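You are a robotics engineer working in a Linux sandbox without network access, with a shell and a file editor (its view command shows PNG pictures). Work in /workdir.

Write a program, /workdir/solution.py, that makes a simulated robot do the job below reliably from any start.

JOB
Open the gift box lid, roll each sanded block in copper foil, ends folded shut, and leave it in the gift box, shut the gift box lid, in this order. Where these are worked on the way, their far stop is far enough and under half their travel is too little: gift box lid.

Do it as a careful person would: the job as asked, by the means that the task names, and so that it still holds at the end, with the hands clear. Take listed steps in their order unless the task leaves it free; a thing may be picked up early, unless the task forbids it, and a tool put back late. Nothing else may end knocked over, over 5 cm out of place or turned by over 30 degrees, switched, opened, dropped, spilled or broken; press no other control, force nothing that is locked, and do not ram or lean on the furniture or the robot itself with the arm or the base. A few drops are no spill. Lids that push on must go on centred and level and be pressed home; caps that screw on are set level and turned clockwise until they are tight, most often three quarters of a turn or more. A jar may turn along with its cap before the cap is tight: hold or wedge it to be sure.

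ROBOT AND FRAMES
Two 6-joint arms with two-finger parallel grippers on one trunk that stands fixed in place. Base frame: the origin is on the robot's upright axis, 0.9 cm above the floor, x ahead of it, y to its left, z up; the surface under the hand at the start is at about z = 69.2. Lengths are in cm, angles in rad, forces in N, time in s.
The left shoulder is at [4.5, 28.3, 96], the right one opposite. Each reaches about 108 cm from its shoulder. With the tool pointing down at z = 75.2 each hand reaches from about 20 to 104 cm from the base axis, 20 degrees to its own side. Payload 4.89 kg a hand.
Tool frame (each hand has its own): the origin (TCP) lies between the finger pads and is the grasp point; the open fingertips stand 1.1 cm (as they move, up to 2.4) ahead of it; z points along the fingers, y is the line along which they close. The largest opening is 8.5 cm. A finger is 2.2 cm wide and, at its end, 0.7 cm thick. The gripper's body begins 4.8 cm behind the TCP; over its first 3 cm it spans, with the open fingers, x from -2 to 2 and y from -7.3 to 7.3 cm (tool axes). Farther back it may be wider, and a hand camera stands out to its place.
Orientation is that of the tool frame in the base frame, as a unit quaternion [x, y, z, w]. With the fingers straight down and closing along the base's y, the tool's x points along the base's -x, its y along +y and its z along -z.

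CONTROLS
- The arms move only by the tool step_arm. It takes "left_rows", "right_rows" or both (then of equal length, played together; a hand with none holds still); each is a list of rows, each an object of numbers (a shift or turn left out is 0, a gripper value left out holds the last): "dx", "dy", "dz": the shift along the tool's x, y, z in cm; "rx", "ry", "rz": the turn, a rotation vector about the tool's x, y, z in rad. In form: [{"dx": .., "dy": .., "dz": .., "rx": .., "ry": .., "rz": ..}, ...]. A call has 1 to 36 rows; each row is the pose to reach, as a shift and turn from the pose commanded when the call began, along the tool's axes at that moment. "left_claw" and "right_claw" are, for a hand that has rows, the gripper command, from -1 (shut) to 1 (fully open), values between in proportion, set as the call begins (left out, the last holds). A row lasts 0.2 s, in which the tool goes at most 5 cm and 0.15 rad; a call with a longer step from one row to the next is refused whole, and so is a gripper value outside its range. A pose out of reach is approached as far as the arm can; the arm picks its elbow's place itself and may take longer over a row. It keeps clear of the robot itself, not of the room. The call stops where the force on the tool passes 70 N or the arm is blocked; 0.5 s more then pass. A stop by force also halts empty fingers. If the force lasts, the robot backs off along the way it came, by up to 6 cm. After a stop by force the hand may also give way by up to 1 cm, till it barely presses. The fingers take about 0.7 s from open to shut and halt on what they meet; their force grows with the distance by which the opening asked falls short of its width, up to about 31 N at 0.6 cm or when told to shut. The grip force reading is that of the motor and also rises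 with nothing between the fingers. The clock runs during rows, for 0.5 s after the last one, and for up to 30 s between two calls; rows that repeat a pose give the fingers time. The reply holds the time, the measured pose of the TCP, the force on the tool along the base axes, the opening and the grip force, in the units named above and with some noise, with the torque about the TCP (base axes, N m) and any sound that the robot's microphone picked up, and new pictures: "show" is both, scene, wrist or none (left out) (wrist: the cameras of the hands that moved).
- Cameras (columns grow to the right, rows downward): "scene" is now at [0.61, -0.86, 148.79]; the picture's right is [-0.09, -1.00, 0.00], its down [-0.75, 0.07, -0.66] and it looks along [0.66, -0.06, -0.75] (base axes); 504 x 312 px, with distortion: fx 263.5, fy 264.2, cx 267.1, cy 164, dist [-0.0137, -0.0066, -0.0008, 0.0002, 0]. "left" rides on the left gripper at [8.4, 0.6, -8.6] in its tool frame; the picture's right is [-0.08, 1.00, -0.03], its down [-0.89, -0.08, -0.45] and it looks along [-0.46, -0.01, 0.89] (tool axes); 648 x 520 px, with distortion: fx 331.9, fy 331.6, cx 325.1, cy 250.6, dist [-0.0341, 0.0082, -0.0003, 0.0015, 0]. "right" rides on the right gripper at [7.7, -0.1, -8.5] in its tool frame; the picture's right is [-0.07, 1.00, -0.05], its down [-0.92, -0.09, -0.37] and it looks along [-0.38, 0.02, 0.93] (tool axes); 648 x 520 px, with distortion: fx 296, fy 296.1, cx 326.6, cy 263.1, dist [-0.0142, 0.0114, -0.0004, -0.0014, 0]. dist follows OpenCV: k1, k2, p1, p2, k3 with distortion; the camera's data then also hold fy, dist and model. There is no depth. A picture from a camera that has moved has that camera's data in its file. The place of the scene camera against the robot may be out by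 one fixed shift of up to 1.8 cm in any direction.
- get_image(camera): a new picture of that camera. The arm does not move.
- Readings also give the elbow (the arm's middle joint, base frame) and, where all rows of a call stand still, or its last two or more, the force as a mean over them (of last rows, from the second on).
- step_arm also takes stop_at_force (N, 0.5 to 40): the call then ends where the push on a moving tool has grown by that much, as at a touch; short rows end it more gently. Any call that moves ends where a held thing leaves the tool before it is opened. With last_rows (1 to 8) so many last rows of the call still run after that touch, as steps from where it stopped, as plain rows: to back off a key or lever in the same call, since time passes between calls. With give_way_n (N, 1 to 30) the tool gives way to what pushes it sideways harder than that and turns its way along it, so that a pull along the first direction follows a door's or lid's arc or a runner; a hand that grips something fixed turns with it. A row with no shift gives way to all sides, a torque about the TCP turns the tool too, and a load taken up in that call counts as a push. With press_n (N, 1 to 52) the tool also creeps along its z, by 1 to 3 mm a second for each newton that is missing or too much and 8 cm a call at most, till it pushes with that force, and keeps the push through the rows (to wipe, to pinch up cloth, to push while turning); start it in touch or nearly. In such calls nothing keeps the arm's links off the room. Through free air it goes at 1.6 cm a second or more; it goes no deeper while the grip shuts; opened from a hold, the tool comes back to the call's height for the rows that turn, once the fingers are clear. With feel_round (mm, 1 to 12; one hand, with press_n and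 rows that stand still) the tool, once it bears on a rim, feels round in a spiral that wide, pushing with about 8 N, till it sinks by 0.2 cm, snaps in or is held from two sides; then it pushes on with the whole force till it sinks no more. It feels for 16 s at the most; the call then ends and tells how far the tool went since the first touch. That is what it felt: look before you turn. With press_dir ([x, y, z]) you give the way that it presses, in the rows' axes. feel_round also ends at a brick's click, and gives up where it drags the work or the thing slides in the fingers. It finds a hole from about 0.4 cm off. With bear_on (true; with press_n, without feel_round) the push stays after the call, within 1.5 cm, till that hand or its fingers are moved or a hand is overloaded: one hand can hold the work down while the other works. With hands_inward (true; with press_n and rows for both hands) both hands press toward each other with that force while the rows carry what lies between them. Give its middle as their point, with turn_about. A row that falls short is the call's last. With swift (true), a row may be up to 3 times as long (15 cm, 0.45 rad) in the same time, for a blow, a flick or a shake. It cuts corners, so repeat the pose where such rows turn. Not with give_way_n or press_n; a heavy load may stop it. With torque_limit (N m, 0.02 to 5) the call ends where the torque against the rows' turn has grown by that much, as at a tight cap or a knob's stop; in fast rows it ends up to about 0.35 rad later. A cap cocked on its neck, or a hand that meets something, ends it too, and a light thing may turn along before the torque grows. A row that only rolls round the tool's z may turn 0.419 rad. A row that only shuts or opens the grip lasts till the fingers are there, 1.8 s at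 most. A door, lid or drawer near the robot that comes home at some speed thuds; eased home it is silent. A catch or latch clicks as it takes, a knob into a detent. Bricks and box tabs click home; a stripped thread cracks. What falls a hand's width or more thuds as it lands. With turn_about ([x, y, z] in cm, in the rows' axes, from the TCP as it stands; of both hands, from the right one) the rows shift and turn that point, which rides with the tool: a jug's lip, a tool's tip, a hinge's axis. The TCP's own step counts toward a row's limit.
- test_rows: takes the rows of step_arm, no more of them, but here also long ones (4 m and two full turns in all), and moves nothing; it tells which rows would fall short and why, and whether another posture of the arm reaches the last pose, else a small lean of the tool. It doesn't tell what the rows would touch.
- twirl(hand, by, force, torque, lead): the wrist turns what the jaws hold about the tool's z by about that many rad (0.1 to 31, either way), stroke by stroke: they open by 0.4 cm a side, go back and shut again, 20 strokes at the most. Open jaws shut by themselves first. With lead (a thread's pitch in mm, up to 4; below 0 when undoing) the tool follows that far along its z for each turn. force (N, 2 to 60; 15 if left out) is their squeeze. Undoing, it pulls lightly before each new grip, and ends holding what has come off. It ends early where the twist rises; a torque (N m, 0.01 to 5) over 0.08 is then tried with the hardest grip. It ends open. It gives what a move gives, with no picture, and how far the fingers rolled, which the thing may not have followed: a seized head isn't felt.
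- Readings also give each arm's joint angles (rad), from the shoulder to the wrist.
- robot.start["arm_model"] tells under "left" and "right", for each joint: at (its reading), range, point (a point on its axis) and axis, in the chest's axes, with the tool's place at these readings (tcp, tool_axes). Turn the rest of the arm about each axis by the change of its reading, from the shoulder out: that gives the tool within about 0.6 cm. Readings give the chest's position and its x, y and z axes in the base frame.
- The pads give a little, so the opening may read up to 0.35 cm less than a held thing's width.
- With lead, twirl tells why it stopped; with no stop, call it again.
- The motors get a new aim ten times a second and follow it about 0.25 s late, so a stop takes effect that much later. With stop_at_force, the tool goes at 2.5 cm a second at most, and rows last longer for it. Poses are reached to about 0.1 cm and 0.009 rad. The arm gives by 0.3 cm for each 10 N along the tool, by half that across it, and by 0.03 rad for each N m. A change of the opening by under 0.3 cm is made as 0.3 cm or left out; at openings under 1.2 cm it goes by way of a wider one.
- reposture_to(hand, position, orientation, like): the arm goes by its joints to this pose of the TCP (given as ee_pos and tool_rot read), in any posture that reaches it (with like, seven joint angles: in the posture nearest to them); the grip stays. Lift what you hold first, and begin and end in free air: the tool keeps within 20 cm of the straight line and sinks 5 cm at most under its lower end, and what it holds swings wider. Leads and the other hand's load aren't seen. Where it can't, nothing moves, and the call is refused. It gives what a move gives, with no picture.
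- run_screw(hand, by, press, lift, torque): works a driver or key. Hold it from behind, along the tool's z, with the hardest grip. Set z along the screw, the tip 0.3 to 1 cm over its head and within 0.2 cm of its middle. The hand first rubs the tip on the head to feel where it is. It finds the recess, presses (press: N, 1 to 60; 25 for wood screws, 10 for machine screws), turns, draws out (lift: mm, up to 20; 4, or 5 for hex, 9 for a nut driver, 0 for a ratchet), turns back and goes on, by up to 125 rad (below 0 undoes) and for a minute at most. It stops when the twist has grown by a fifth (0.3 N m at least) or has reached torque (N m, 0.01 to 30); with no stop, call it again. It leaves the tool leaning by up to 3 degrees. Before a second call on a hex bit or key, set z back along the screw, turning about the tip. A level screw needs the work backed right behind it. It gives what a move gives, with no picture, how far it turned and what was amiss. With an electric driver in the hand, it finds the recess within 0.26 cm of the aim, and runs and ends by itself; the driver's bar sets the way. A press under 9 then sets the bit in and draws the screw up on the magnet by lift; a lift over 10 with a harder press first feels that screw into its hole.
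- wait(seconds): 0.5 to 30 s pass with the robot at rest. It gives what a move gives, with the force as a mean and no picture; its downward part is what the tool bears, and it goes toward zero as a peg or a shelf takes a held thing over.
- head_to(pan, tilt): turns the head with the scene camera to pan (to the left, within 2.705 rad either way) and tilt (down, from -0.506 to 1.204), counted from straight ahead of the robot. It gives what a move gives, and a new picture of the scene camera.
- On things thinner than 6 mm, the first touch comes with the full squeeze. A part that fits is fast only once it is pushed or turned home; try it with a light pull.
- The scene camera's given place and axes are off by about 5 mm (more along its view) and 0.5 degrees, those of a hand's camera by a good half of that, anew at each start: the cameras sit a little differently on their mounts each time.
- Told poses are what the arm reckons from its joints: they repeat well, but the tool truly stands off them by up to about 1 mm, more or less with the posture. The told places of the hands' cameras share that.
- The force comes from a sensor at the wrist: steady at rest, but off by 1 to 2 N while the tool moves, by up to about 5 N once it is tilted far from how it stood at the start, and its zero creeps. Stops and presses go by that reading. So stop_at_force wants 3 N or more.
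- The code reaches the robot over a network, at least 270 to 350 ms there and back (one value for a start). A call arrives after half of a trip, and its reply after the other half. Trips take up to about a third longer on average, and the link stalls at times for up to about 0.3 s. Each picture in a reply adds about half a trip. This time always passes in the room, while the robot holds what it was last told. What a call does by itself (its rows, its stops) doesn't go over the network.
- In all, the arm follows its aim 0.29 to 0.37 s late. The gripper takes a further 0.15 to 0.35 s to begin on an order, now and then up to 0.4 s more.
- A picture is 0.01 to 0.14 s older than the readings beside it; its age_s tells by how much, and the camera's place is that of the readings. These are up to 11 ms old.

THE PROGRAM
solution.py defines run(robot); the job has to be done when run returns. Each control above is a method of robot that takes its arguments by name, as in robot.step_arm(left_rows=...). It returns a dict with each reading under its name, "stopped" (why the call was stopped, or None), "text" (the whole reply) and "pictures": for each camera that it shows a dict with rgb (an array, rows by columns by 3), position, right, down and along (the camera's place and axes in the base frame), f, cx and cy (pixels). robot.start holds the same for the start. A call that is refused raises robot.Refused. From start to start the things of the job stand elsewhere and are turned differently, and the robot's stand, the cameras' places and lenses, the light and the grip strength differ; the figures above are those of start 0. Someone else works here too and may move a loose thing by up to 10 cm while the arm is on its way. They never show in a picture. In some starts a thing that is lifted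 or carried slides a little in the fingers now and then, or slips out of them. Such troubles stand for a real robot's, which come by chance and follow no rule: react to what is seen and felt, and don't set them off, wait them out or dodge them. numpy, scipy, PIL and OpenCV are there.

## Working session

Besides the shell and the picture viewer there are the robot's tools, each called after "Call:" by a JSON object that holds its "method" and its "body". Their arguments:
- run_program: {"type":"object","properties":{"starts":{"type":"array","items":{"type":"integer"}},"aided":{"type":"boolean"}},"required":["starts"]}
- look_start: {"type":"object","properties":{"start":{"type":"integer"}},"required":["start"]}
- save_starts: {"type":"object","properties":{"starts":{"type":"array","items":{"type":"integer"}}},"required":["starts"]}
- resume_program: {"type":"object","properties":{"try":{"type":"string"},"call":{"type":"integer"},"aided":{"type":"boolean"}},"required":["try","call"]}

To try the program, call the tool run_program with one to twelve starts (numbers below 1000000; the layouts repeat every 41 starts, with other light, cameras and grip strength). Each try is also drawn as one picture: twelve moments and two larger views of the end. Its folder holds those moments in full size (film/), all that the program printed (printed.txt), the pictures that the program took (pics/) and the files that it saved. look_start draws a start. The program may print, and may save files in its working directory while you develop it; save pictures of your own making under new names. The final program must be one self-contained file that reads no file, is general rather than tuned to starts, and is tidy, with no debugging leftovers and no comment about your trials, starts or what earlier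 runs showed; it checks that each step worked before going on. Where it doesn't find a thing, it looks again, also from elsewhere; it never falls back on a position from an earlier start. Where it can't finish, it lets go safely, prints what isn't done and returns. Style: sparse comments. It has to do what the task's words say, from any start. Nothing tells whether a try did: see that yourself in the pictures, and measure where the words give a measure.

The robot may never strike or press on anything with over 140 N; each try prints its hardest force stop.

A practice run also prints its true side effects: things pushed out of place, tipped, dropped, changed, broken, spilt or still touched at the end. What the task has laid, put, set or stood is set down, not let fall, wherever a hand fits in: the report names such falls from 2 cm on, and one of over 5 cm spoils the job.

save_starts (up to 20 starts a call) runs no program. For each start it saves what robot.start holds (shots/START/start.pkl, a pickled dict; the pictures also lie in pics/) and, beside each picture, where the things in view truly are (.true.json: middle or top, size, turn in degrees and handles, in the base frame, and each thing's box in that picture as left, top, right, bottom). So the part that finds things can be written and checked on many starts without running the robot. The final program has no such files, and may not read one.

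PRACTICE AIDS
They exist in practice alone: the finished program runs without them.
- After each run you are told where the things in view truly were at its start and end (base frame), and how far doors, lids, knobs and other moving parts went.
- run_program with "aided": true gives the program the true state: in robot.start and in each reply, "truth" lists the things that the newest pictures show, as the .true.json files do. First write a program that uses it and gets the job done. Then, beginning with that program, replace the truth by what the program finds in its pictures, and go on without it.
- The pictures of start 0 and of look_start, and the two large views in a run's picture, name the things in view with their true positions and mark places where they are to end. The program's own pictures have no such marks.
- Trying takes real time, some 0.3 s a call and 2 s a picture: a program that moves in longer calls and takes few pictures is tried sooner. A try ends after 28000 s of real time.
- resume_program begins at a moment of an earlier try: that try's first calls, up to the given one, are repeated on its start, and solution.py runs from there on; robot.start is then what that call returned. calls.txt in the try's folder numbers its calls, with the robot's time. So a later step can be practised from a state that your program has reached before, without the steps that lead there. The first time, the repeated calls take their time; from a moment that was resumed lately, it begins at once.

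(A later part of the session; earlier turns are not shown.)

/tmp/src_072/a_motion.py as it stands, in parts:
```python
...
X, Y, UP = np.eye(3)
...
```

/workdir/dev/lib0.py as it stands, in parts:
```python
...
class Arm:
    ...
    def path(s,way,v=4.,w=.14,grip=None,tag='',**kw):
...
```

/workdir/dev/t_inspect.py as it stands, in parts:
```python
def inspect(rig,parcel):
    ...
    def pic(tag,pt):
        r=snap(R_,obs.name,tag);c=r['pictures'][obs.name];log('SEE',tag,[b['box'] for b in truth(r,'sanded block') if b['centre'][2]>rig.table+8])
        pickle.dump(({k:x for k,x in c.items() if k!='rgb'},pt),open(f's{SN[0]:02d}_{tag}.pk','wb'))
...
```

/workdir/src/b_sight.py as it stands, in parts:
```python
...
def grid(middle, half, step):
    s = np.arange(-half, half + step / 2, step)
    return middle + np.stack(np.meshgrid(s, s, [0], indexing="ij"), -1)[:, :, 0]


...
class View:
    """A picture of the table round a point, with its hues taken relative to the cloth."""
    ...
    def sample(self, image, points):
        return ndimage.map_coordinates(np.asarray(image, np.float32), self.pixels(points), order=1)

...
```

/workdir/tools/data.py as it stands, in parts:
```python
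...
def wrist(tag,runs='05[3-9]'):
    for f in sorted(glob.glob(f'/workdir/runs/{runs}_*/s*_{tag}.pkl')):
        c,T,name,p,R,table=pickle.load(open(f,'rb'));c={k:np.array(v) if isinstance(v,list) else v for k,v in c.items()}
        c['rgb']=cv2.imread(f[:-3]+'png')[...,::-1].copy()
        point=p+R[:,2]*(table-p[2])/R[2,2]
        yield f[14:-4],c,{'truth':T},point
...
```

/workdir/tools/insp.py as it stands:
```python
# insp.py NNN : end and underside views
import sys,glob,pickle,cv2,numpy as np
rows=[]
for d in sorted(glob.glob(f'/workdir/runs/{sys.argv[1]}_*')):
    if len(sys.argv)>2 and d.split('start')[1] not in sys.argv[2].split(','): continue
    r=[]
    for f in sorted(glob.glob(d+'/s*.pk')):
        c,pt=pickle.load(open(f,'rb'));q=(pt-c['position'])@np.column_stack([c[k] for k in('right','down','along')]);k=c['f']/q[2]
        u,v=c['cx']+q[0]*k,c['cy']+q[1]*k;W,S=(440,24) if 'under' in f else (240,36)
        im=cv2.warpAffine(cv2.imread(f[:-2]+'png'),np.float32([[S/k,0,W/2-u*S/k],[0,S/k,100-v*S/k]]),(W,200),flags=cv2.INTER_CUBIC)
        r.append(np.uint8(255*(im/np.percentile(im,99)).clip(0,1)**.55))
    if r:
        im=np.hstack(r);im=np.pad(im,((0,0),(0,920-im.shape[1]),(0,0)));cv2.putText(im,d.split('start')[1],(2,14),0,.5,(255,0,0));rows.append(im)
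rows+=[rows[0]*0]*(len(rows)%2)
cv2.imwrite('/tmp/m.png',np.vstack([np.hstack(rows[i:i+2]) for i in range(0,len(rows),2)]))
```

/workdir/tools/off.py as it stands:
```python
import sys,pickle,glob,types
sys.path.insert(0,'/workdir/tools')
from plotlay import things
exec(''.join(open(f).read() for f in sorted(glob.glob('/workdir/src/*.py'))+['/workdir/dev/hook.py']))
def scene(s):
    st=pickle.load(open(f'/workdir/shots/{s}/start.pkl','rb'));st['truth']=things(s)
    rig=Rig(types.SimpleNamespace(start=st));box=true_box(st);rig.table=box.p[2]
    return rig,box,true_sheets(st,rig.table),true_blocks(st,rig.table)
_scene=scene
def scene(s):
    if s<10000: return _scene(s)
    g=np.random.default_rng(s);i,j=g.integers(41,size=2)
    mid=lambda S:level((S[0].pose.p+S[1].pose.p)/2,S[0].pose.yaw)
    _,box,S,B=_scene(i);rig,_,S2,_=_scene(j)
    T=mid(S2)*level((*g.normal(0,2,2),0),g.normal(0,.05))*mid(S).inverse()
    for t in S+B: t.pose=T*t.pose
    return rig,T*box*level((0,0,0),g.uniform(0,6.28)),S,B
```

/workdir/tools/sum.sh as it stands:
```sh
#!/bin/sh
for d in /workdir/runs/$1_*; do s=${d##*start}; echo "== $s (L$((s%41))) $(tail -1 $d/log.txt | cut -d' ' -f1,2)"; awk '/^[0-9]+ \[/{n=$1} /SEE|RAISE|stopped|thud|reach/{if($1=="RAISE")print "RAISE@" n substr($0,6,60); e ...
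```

Call:
{"method": "run_program", "body": {"starts": [3105,9,3089,3096,3103,3101], "aided": true}}

```text
start 3105: the program ran to its end; ended at 345 s after 130 calls; force stops 0; side effects: roll foil is still touched; picture: runs/073_start3105/film.png
truly, at the start (base frame, cm): gift box lid middle [88.7, 9.2, 74.7], turned to -0.0 degrees (shut 0.0, open 175.0); gift box top [88.7, 9.3, 69.6], turned -16.0 degrees; copper foil sheet middle [67.3, 8.4, 69.4], its own corners [[59.7, 18.6, 69.6], [58.0, -0.4, 69.6], [74.9, -1.8, 69.6], [76.6, 17.1, 69.6]], 100% lying open; copper foil sheet middle [65.4, -14.5, 69.4], its own corners [[57.8, -4.3, 69.6], [56.1, -23.3, 69.6], [73.0, -24.7, 69.6], [74.7, -5.8, 69.6]], 100% lying open; sanded block middle [83.1, 23.0, 70.2], turned 172.0 degrees; sanded block middle [83.3, -24.1, 70.2], turned -48.0 degrees
truly, at the end (base frame, cm): gift box lid middle [86.6, 5.3, 74.7], turned to -0.0 degrees (shut 0.0, open 175.0); gift box top [86.7, 5.3, 69.6], turned -90.0 degrees; copper foil sheet middle [57.8, 3.0, 92.1], its own corners [[59.4, 6.6, 87.2], [58.1, -1.5, 97.4], [58.3, -2.7, 97.1], [57.9, 7.6, 85.1]], 13% lying open; copper foil sheet middle [65.4, -14.5, 69.4], its own corners [[57.8, -4.3, 69.6], [56.1, -23.3, 69.6], [73.0, -24.7, 69.6], [74.7, -5.8, 69.6]], 100% lying open; sanded block middle [58.1, 2.7, 92.5], turned 90.0 degrees; sanded block middle [83.3, -24.1, 70.2], turned -48.0 degrees; gift box middle [86.5, 5.3, 71.7], turned -90.0 degrees
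truly, parts that move: gift box lid turns from 0 (shut) to 175 (open) degrees: -0 at the start, -0 to -0 on the way, -0 at the end

start 9: the program ran to its end; ended at 317 s after 118 calls; force stops 0; side effects: roll foil is still touched; picture: runs/073_start9/film.png
truly, at the start (base frame, cm): gift box lid middle [75.5, 20.4, 75.9], turned to -0.0 degrees (shut 0.0, open 175.0); gift box top [75.6, 20.4, 70.8], turned -68.0 degrees; copper foil sheet middle [54.2, 21.9, 70.6], its own corners [[44.2, 29.7, 70.8], [47.6, 11.0, 70.8], [64.3, 14.1, 70.8], [60.9, 32.8, 70.8]], 100% lying open; copper foil sheet middle [58.4, -0.7, 70.6], its own corners [[48.3, 7.1, 70.8], [51.7, -11.6, 70.8], [68.4, -8.6, 70.8], [65.0, 10.1, 70.8]], 100% lying open; sanded block middle [53.8, 35.5, 71.5], turned -3.0 degrees; sanded block middle [77.7, -3.5, 71.5], turned 34.0 degrees; gift box middle [75.4, 20.3, 72.9], turned -68.0 degrees
truly, at the end (base frame, cm): gift box lid middle [75.5, 20.4, 75.9], turned to -0.0 degrees (shut 0.0, open 175.0); gift box top [75.6, 20.4, 70.8], turned -68.0 degrees; copper foil sheet middle [54.2, 21.9, 70.6], its own corners [[44.2, 29.7, 70.8], [47.6, 11.0, 70.8], [64.3, 14.1, 70.8], [60.9, 32.8, 70.8]], 100% lying open; copper foil sheet middle [57.9, -2.8, 93.5], its own corners [[57.7, 2.3, 99.2], [57.2, -5.9, 87.9], [57.8, -6.7, 87.5], [57.4, -0.4, 100.0]], 14% lying open; sanded block middle [53.8, 35.5, 71.5], turned -3.0 degrees; sanded block middle [58.0, -2.9, 93.7], turned -90.0 degrees; gift box middle [75.4, 20.3, 72.9], turned -68.0 degrees
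truly, parts that move: gift box lid turns from 0 (shut) to 175 (open) degrees: -0 at the start, -0 to -0 on the way, -0 at the end

start 3089: the program ran to its end; ended at 296 s after 117 calls; force stops 0; side effects: roll foil is still touched; picture: runs/073_start3089/film.png
truly, at the start (base frame, cm): gift box lid middle [75.3, -16.2, 75.5], turned to -0.0 degrees (shut 0.0, open 175.0); gift box top [75.4, -16.2, 70.4], turned -113.0 degrees; copper foil sheet middle [57.5, 5.1, 70.2], its own corners [[50.9, 16.0, 70.4], [47.5, -2.7, 70.4], [64.1, -5.8, 70.4], [67.6, 12.9, 70.4]], 100% lying open; copper foil sheet middle [53.4, -17.5, 70.2], its own corners [[46.8, -6.6, 70.4], [43.3, -25.3, 70.4], [60.0, -28.4, 70.4], [63.5, -9.8, 70.4]], 100% lying open; sanded block middle [80.6, 13.7, 71.0], turned 64.0 degrees; sanded block middle [69.1, -33.7, 71.0], turned 71.0 degrees
truly, at the end (base frame, cm): gift box lid middle [75.3, -16.2, 75.5], turned to -0.0 degrees (shut 0.0, open 175.0); copper foil sheet middle [57.8, 3.0, 92.8], its own corners [[58.0, 7.0, 87.1], [57.2, -1.1, 97.7], [58.8, -2.7, 98.1], [58.2, 7.1, 86.0]], 12% lying open; copper foil sheet middle [53.4, -17.5, 70.2], its own corners [[46.8, -6.6, 70.4], [43.3, -25.3, 70.4], [60.0, -28.4, 70.4], [63.5, -9.8, 70.4]], 100% lying open; sanded block middle [69.1, -33.7, 71.0], turned 71.0 degrees; gift box middle [75.2, -16.2, 72.4], turned -113.0 degrees
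truly, parts that move: gift box lid turns from 0 (shut) to 175 (open) degrees: -0 at the start, -0 to -0 on the way, -0 at the end

start 3096: the program ran to its end; ended at 289 s after 116 calls; force stops 0; side effects: roll foil is still touched; picture: runs/073_start3096/film.png
truly, at the start (base frame, cm): gift box lid middle [88.5, 4.8, 75.6], turned to -0.0 degrees (shut 0.0, open 175.0); gift box top [88.4, 4.8, 70.5], turned 76.0 degrees; copper foil sheet middle [67.6, 10.9, 70.3], its own corners [[59.6, 20.8, 70.5], [58.8, 1.8, 70.5], [75.7, 1.1, 70.5], [76.5, 20.1, 70.5]], 100% lying open; copper foil sheet middle [66.7, -12.1, 70.3], its own corners [[58.7, -2.2, 70.5], [57.9, -21.2, 70.5], [74.8, -21.9, 70.5], [75.6, -2.9, 70.5]], 100% lying open; sanded block middle [83.9, 23.3, 71.1], turned 123.0 degrees; sanded block middle [92.4, -22.6, 71.1], turned 92.0 degrees
truly, at the end (base frame, cm): gift box lid middle [88.5, 4.8, 75.6], turned to -0.0 degrees (shut 0.0, open 175.0); gift box top [88.4, 4.8, 70.5], turned 76.0 degrees; copper foil sheet middle [57.9, 2.6, 93.0], its own corners [[58.3, 5.9, 88.4], [58.5, -1.3, 97.7], [59.1, -2.8, 98.3], [58.5, 7.2, 85.8]], 10% lying open; copper foil sheet middle [66.7, -12.1, 70.3], its own corners [[58.7, -2.2, 70.5], [57.9, -21.2, 70.5], [74.8, -21.9, 70.5], [75.6, -2.9, 70.5]], 100% lying open; gift box middle [88.6, 4.8, 72.6], turned 76.0 degrees
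truly, parts that move: gift box lid turns from 0 (shut) to 175 (open) degrees: -0 at the start, -0 to -0 on the way, -0 at the end

start 3103: the program ran to its end; ended at 292 s after 118 calls; force stops 0; side effects: roll foil is still touched; picture: runs/073_start3103/film.png
truly, at the start (base frame, cm): gift box lid middle [88.6, -2.8, 74.6], turned to -0.0 degrees (shut 0.0, open 175.0); gift box top [88.6, -2.7, 69.5], turned 10.0 degrees; copper foil sheet middle [66.3, 9.4, 69.3], its own corners [[58.8, 19.7, 69.5], [57.0, 0.8, 69.5], [73.9, -0.8, 69.5], [75.7, 18.1, 69.5]], 100% lying open; copper foil sheet middle [64.2, -13.5, 69.3], its own corners [[56.7, -3.2, 69.5], [54.8, -22.1, 69.5], [71.7, -23.7, 69.5], [73.5, -4.8, 69.5]], 100% lying open; sanded block middle [73.7, 24.9, 70.1], turned 153.0 degrees; sanded block middle [84.1, -19.5, 70.1], turned 95.0 degrees
truly, at the end (base frame, cm): gift box lid middle [88.6, -2.8, 74.6], turned to -0.0 degrees (shut 0.0, open 175.0); gift box top [88.6, -2.7, 69.5], turned 10.0 degrees; copper foil sheet middle [57.7, 2.7, 92.1], its own corners [[57.5, 6.1, 87.3], [57.8, -1.6, 96.3], [58.1, -2.8, 97.5], [58.2, 6.2, 86.4]], 9% lying open; copper foil sheet middle [64.2, -13.5, 69.3], its own corners [[56.7, -3.2, 69.5], [54.8, -22.1, 69.5], [71.7, -23.7, 69.5], [73.5, -4.8, 69.5]], 100% lying open; sanded block middle [57.9, 2.6, 92.3], turned 90.0 degrees; sanded block middle [84.1, -19.5, 70.1], turned 95.0 degrees; gift box middle [88.6, -2.9, 71.6], turned 10.0 degrees
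truly, parts that move: gift box lid turns from 0 (shut) to 175 (open) degrees: -0 at the start, -0 to -0 on the way, -0 at the end

start 3101: the program ran to its end; ended at 302 s after 116 calls; force stops 0; side effects: roll foil is still touched; picture: runs/073_start3101/film.png
truly, at the start (base frame, cm): gift box lid middle [84.5, 18.1, 76.3], turned to -0.0 degrees (shut 0.0, open 175.0); gift box top [84.6, 18.1, 71.2], turned -95.0 degrees; copper foil sheet middle [59.5, 27.5, 71.0], its own corners [[53.0, 38.5, 71.2], [49.3, 19.9, 71.2], [66.0, 16.6, 71.2], [69.6, 35.2, 71.2]], 100% lying open; copper foil sheet middle [55.1, 5.0, 71.0], its own corners [[48.6, 15.9, 71.2], [44.9, -2.7, 71.2], [61.5, -6.0, 71.2], [65.2, 12.6, 71.2]], 100% lying open; sanded block middle [77.0, 35.9, 71.7], turned -149.0 degrees; sanded block middle [74.3, -11.5, 71.7], turned 41.0 degrees
truly, at the end (base frame, cm): gift box lid middle [84.5, 18.1, 76.3], turned to -0.0 degrees (shut 0.0, open 175.0); gift box top [84.6, 18.1, 71.2], turned -95.0 degrees; copper foil sheet middle [59.5, 27.5, 71.0], its own corners [[53.0, 38.5, 71.2], [49.3, 19.9, 71.2], [66.0, 16.6, 71.2], [69.7, 35.2, 71.2]], 100% lying open; copper foil sheet middle [57.9, 2.8, 93.7], its own corners [[59.1, 6.5, 89.9], [58.1, -1.2, 99.2], [58.7, -2.9, 98.5], [58.4, 7.3, 86.4]], 10% lying open; sanded block middle [77.0, 35.9, 71.7], turned -149.0 degrees; sanded block middle [58.1, 2.6, 94.1], turned -90.0 degrees; gift box middle [84.4, 18.1, 73.2], turned -95.0 degrees
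truly, parts that move: gift box lid turns from 0 (shut) to 175 (open) degrees: -0 at the start, -0 to -0 on the way, -0 at the end
```

```bash
cd /workdir; tools/sum.sh 073 | sed 's/.*tube/tube/' | cut -c1-250; python3 tools/insp.py 073
```

```text
== 3089 (L14) 
tube18l [3.1 13.6] ERR[0.1 -0.3 0.4];flap 0.02;flap 0.0;RAISE@117 CRASH Traceback (most recent call last):; r=snap(R_,obs.name,tag);c=r['pictures'][obs.name];log('SEE',tag,[b['box'] for b in truth(r,'sanded block') if;
== 3096 (L21) 
tube18l [2.7 14.6] ERR[0. 0.6 -0.3];flap 0.33;flap 0.21;RAISE@116 CRASH Traceback (most recent call last):; r=snap(R_,obs.name,tag);c=r['pictures'][obs.name];log('SEE',tag,[b['box'] for b in truth(r,'sanded block') if;
== 3101 (L26) 
tube18r [2.6 12.] ERR[-0.2 -0.1 -0.4];flap 0.12;flap 0.12;RAISE@116 CRASH Traceback (most recent call last):; r=snap(R_,obs.name,tag);c=r['pictures'][obs.name];log('SEE',tag,[b['box'] for b in truth(r,'sanded block') if;
== 3103 (L28) 
tube18l off0.6 [3. 12.7] ERR[-0.2 -0.6 0.3];flap 0.0;flap 0.17;RAISE@118 CRASH Traceback (most recent call last):; r=snap(R_,obs.name,tag);c=r['pictures'][obs.name];log('SEE',tag,[b['box'] for b in truth(r,'sanded block') if;
== 3105 (L30) 
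tube20r [3.4 13.5];flap 0.15;flap 0.0;RAISE@130 CRASH Traceback (most recent call last):; r=snap(R_,obs.name,tag);c=r['pictures'][obs.name];log('SEE',tag,[b['box'] for b in truth(r,'sanded block') if;
== 9 (L9) 
tube18r [4.1 14.1] ERR[0.2 -0. 0.5];flap 0.0;flap 0.0;RAISE@118 CRASH Traceback (most recent call last):; r=snap(R_,obs.name,tag);c=r['pictures'][obs.name];log('SEE',tag,[b['box'] for b in truth(r,'sanded block') if;Traceback (most recent call last):
  File "/workdir/tools/insp.py", line 14, in <module>
    rows+=[rows[0]*0]*(len(rows)%2)
           ~~~~^^^
IndexError: list index out of range
```

View /tmp/m.png

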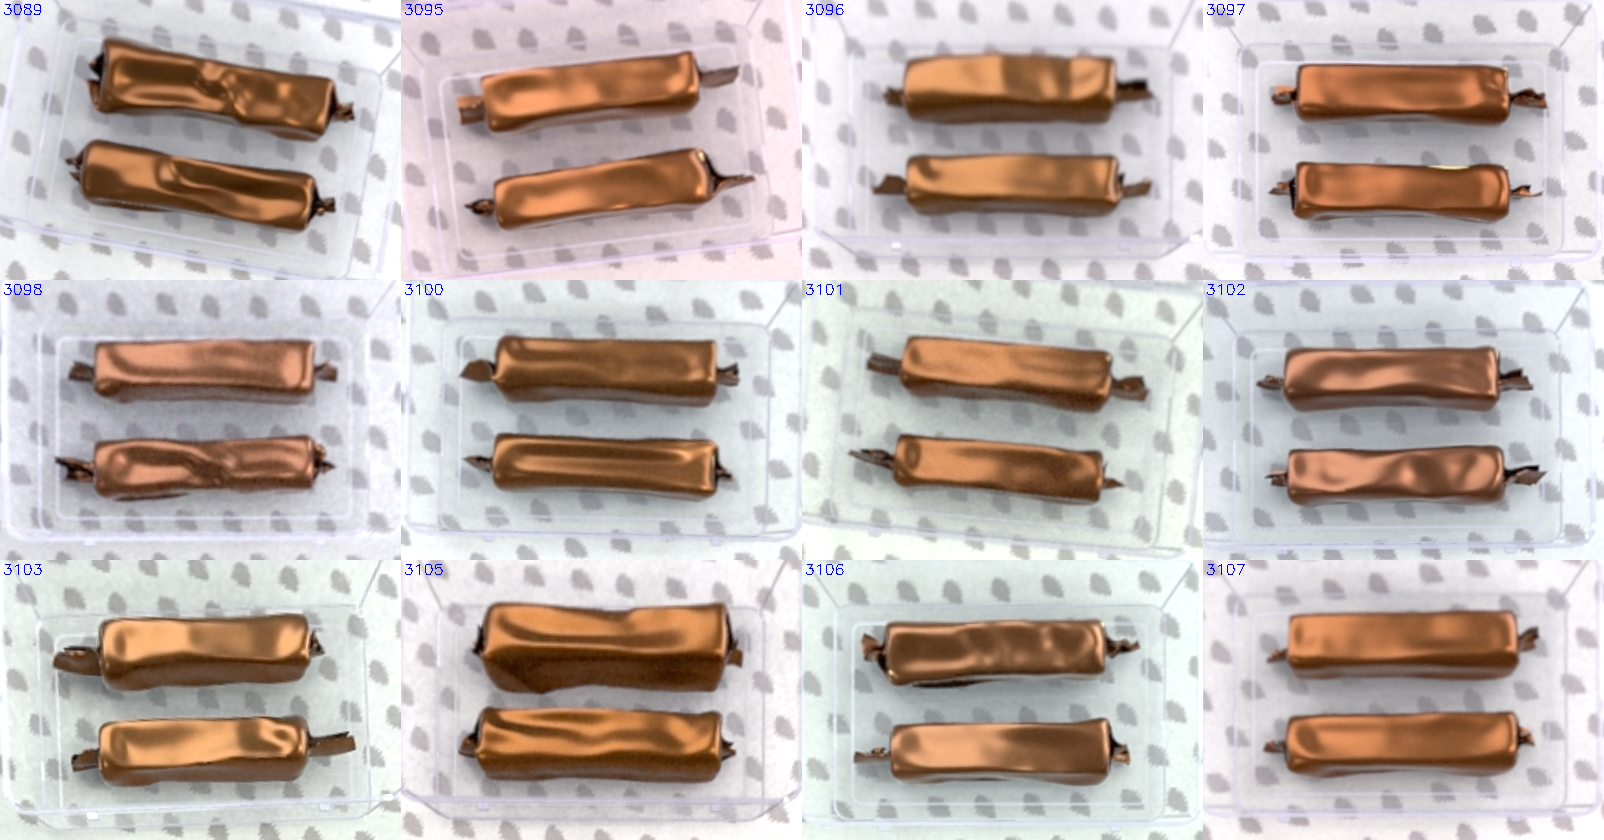

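```bash
cd /workdir && tail -3 runs/073_start9/log.txt | cut -c1-100; sed -i "s/\[b\['box'\] for b in truth(r,'sanded block') if b\['centre'\]\[2\]>rig.table+8\]/sum(b['centre'][2]>rig.table+8 for b in truth(r,'sanded block'))/" dev/t_inspect.py; python3 - <<'E'
import glob,cv2,numpy as np
I=[]
for f in sorted(glob.glob('/workdir/runs/073_*/s*_end.png')):
    im=cv2.resize(cv2.imread(f)[170:350,215:435],None,fx=2.4,fy=2.4,interpolation=cv2.INTER_CUBIC);im=np.uint8(255*(im/np.percentile(im,99)).clip(0,1)**.55);cv2.putText(im,f.split('start')[1][:4],(2,14),0,.5,(255,0,0));I.append(im)
cv2.imwrite('/tmp/m.png',np.vstack([np.hstack(I[:3]),np.hstack(I[3:])]))
E
```

```text
                                                                     ~^^^^^^^
KeyError: 'box'
```

View /tmp/m.png

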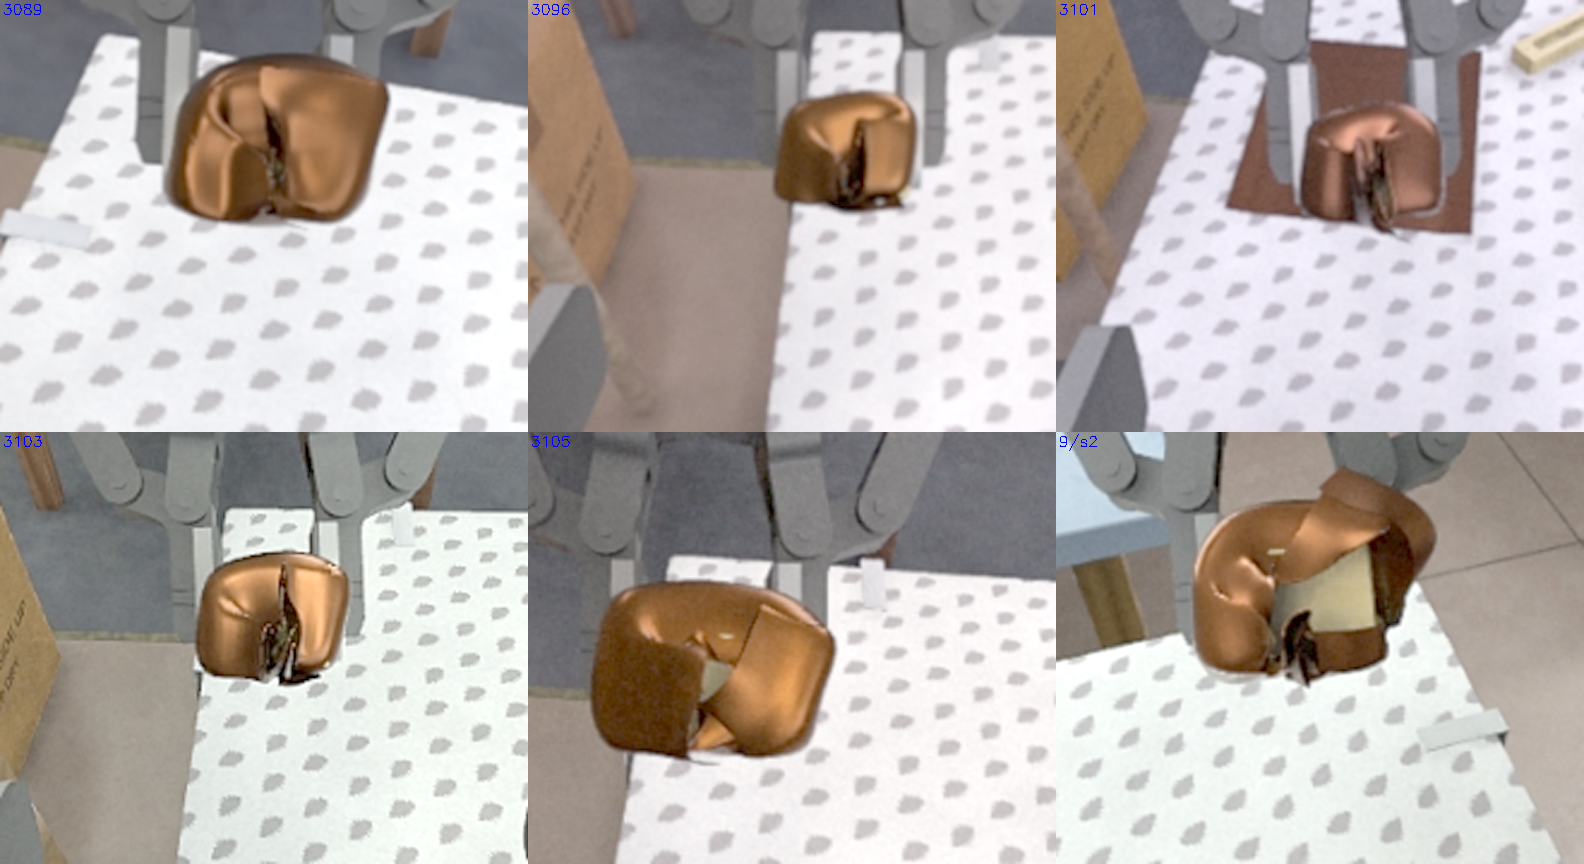

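```bash
cd /workdir; for s in 9 3105; do grep -E "shut_end|fold_end|clasp" runs/073_start$s/log.txt | tail -36 | cut -c1-120 | grep -v "^[0-9]* \[[0-9]*\] clasp.*g[0-5]$"; echo; done; python3 - <<'E'
import sys;sys.path.insert(0,'/workdir/tools')
from data import *
I=[]
for f,c,T,pt in sorted(wrist('tube','073'),key=lambda a:a[0]):
    if f.split('/')[0][9:] not in('9','3105','3089'): continue
    v=View(c,pt);G=grid(pt+UP*2,11,.04)[170:380][::-1,::-1]
    im=np.dstack([v.sample(c['rgb'][...,k],G) for k in(2,1,0)]);im=np.ascontiguousarray((255*(im/np.percentile(im,97)).clip(0,1)**.6).astype(np.uint8));cv2.putText(im,f[9:],(2,14),0,.5,(255,0,0));I.append(im)
cv2.imwrite('/tmp/m.png',np.vstack([np.hstack(I[i:i+2]) for i in(0,2,4)]))
E
```

```text
59 [157] clasp L1 p[55.72 1.43 74.85] f[0 -0 -1] w2.0 g16
62 [169] clasp R1 p[56.18 -3.85 74.94] f[-6 -2 -1] w3.16 g19
65 [181] clasp L1 p[55.66 1.38 73.68] f[-4 -2 -1] w2.13 g19
68 [194] clasp R1 p[56.43 -3.79 74.19] f[0 2 -2] w2.97 g16
74 [213] shut_end R17 p[56.94 -6.73 77.52] f[1 1 0] w5.59 g0
75 [216] shut_end R10 p[56.47 -3.99 73.37] f[1 0 0] w5.59 g0
76 [218] clasp R1 p[56.46 -4 73.41] f[1 0 0] w2.97 g12
77 [221] fold_end L10 p[54.45 6.61 76.36] f[0 -0 1] w0.49 g0
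78 [224] fold_end L7 p[54.48 6.65 73.33] f[0 -0 2] w0.49 g0
79 [225] fold_end L3 p[53.92 9.94 74.16] f[0 -1 1] w0.49 g0
80 [227] fold_end L1 p[53.91 9.94 74.15] f[0 -1 0] w7.45 g0
81 [229] fold_end L5 p[54.36 7.28 72.11] f[-0 0 0] w7.45 g0
82 [231] fold_end L4 p[54.36 7.29 73.05] f[0 0 -0] w2.32 g0
83 [233] fold_end L1 p[54.37 7.28 73.08] f[0 0 0] w0.43 g0 stopped in row 1 (left hand): the held thing left the tool; t
84 [234] fold_end L1 p[54.38 7.28 73.08] f[0 0 0] w0.43 g0
85 [235] fold_end L1 p[54.38 7.28 73.08] f[0 -0 0] w0.43 g0
86 [237] fold_end L3 p[53.97 9.49 73.23] f[0 -1 1] w0.68 g0
87 [240] fold_end L7 p[54.52 6.53 73.07] f[0 -0 0] w0.68 g0 touch7
88 [242] fold_end L5 p[54.05 9.08 80.04] f[-0 -0 0] w0.68 g0
89 [244] shut_end R6 p[57.27 -8.59 80.04] f[1 0 -1] w4.43 g0
90 [248] shut_end L12 p[54.9 4.39 77.57] f[1 0 0] w5.56 g0 R12 p[57.28 -22.04 83.66] f[0 -0 0] w4.43 g0
91 [251] shut_end L11 p[55.39 1.57 73.38] f[0 0 1] w5.56 g0
92 [253] clasp L1 p[55.38 1.57 73.42] f[0 0 1] w2.97 g12
93 [256] fold_end R6 p[57.38 -9.03 76.29] f[0 0 0] w0.51 g0
94 [258] fold_end R7 p[57.31 -9.05 73.44] f[0 -1 4] w0.51 g0
95 [259] fold_end R3 p[57.94 -12.36 74.11] f[0 0 -0] w0.51 g0
96 [262] fold_end R1 p[57.94 -12.41 74.1 ] f[0 0 -0] w7.56 g0
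97 [264] fold_end R5 p[57.46 -9.72 72.08] f[0 -1 -0] w7.56 g0
98 [266] fold_end R4 p[57.49 -9.71 73.02] f[0 -0 -0] w2.35 g0
99 [268] fold_end R1 p[57.45 -9.72 73.03] f[-0 -0 -0] w0.19 g4
100 [270] fold_end R3 p[57.87 -12.01 73.22] f[0 -0 0] w0.65 g0
101 [272] fold_end R7 p[57.28 -8.78 73.15] f[1 -4 0] w0.65 g0
102 [274] fold_end R5 p[57.78 -11.59 79.95] f[0 -0 -0] w0.65 g0
103 [277] shut_end L6 p[54.55 6.06 79.98] f[1 0 -0] w4.43 g0
113 [303] clasp R1 p[55.93 -1.28 73.25] f[-0 -1 0] w2.97 g12
    shut_ends(rig,eye,parcel,loose_parcels(box,0));inspect(rig,parcel)

47 [111] clasp L1 p[82.95 22.95 72.1 ] f[0 -1 1] w2.8 g18
67 [173] clasp L1 p[65.16 10.93 72.01] f[-0 0 1] w2.88 g10
73 [194] clasp R1 p[59.52 6.14 73.54] f[0 0 1] w1.84 g10
76 [206] clasp L1 p[59.65 11.38 73.83] f[-4 2 3] w3.0 g15
79 [219] clasp R1 p[59.58 6.14 72.7 ] f[-0 2 1] w1.88 g13
82 [231] clasp L1 p[59.76 11.4 72.96] f[-2 1 3] w2.96 g13
88 [249] shut_end R13 p[58.92 3.16 76.25] f[-1 -1 0] w5.6 g0
89 [252] shut_end R10 p[59.3 5.96 72.2 ] f[-0 -0 1] w5.6 g0
90 [255] clasp R1 p[59.29 5.96 72.2 ] f[-1 -1 0] w2.96 g15
91 [257] fold_end L6 p[60.23 16.82 75.23] f[0 0 1] w0.56 g0
92 [260] fold_end L7 p[60.27 16.79 72.37] f[0 -0 8] w0.56 g0
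93 [261] fold_end L3 p[60.51 20.19 72.93] f[1 -0 2] w0.56 g0
94 [263] fold_end L1 p[60.51 20.17 72.94] f[0 -0 1] w7.52 g0
95 [265] fold_end L5 p[60.28 17.43 70.92] f[0 0 1] w7.52 g0
96 [267] fold_end L4 p[60.3 17.49 71.82] f[0 -1 1] w2.44 g0
97 [269] fold_end L1 p[60.29 17.46 71.84] f[-2 -1 1] w0.36 g2
98 [270] fold_end L3 p[60.48 19.73 72.06] f[0 -0 1] w0.72 g0
99 [273] fold_end L7 p[60.14 16.48 71.92] f[-0 3 1] w0.76 g0
100 [275] fold_end L5 p[60.49 19.28 78.66] f[-0 -1 1] w0.72 g0
101 [277] shut_end R6 p[58.85 1.5 78.81] f[-1 -0 -0] w4.48 g0
102 [281] shut_end L12 p[59.95 14.39 76.36] f[-2 -1 0] w5.6 g0 R12 p[58.79 -21.97 82.45] f[-0 -1 -0] w4.48 g0
103 [284] shut_end L11 p[59.71 11.68 72.15] f[-2 -0 1] w5.6 g0
104 [287] clasp L1 p[59.72 11.67 72.16] f[-2 -0 1] w2.96 g13
105 [290] fold_end R10 p[58.78 0.78 75.15] f[0 -0 0] w0.56 g0
106 [292] fold_end R7 p[58.81 0.79 72.19] f[0 -1 2] w0.52 g0
107 [294] fold_end R3 p[58.44 -2.54 72.96] f[0 -0 -0] w0.56 g0
108 [296] fold_end R1 p[58.46 -2.53 72.98] f[0 -0 0] w7.56 g0
109 [298] fold_end R5 p[58.65 0.14 70.85] f[0 -1 -0] w7.56 g0
110 [300] fold_end R4 p[58.7 0.15 71.81] f[0 -1 -1] w2.24 g1
111 [301] fold_end R1 p[58.67 0.17 71.82] f[-0 -0 -1] w0.36 g1
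112 [303] fold_end R3 p[58.5 -2.15 72.03] f[1 -0 0] w0.76 g0
113 [305] fold_end R7 p[58.8 1.13 71.95] f[-1 -5 0] w0.76 g0
114 [307] fold_end R5 p[58.49 -1.72 78.69] f[0 -1 -1] w0.76 g0
115 [310] shut_end L6 p[60.09 16.12 78.82] f[-2 -0 0] w4.48 g0
125 [331] clasp L1 p[59.44 8.77 72.05] f[-0 -0 1] w2.96 g15
    shut_ends(rig,eye,parcel,loose_parcels(box,0));inspect(rig,parcel)
```

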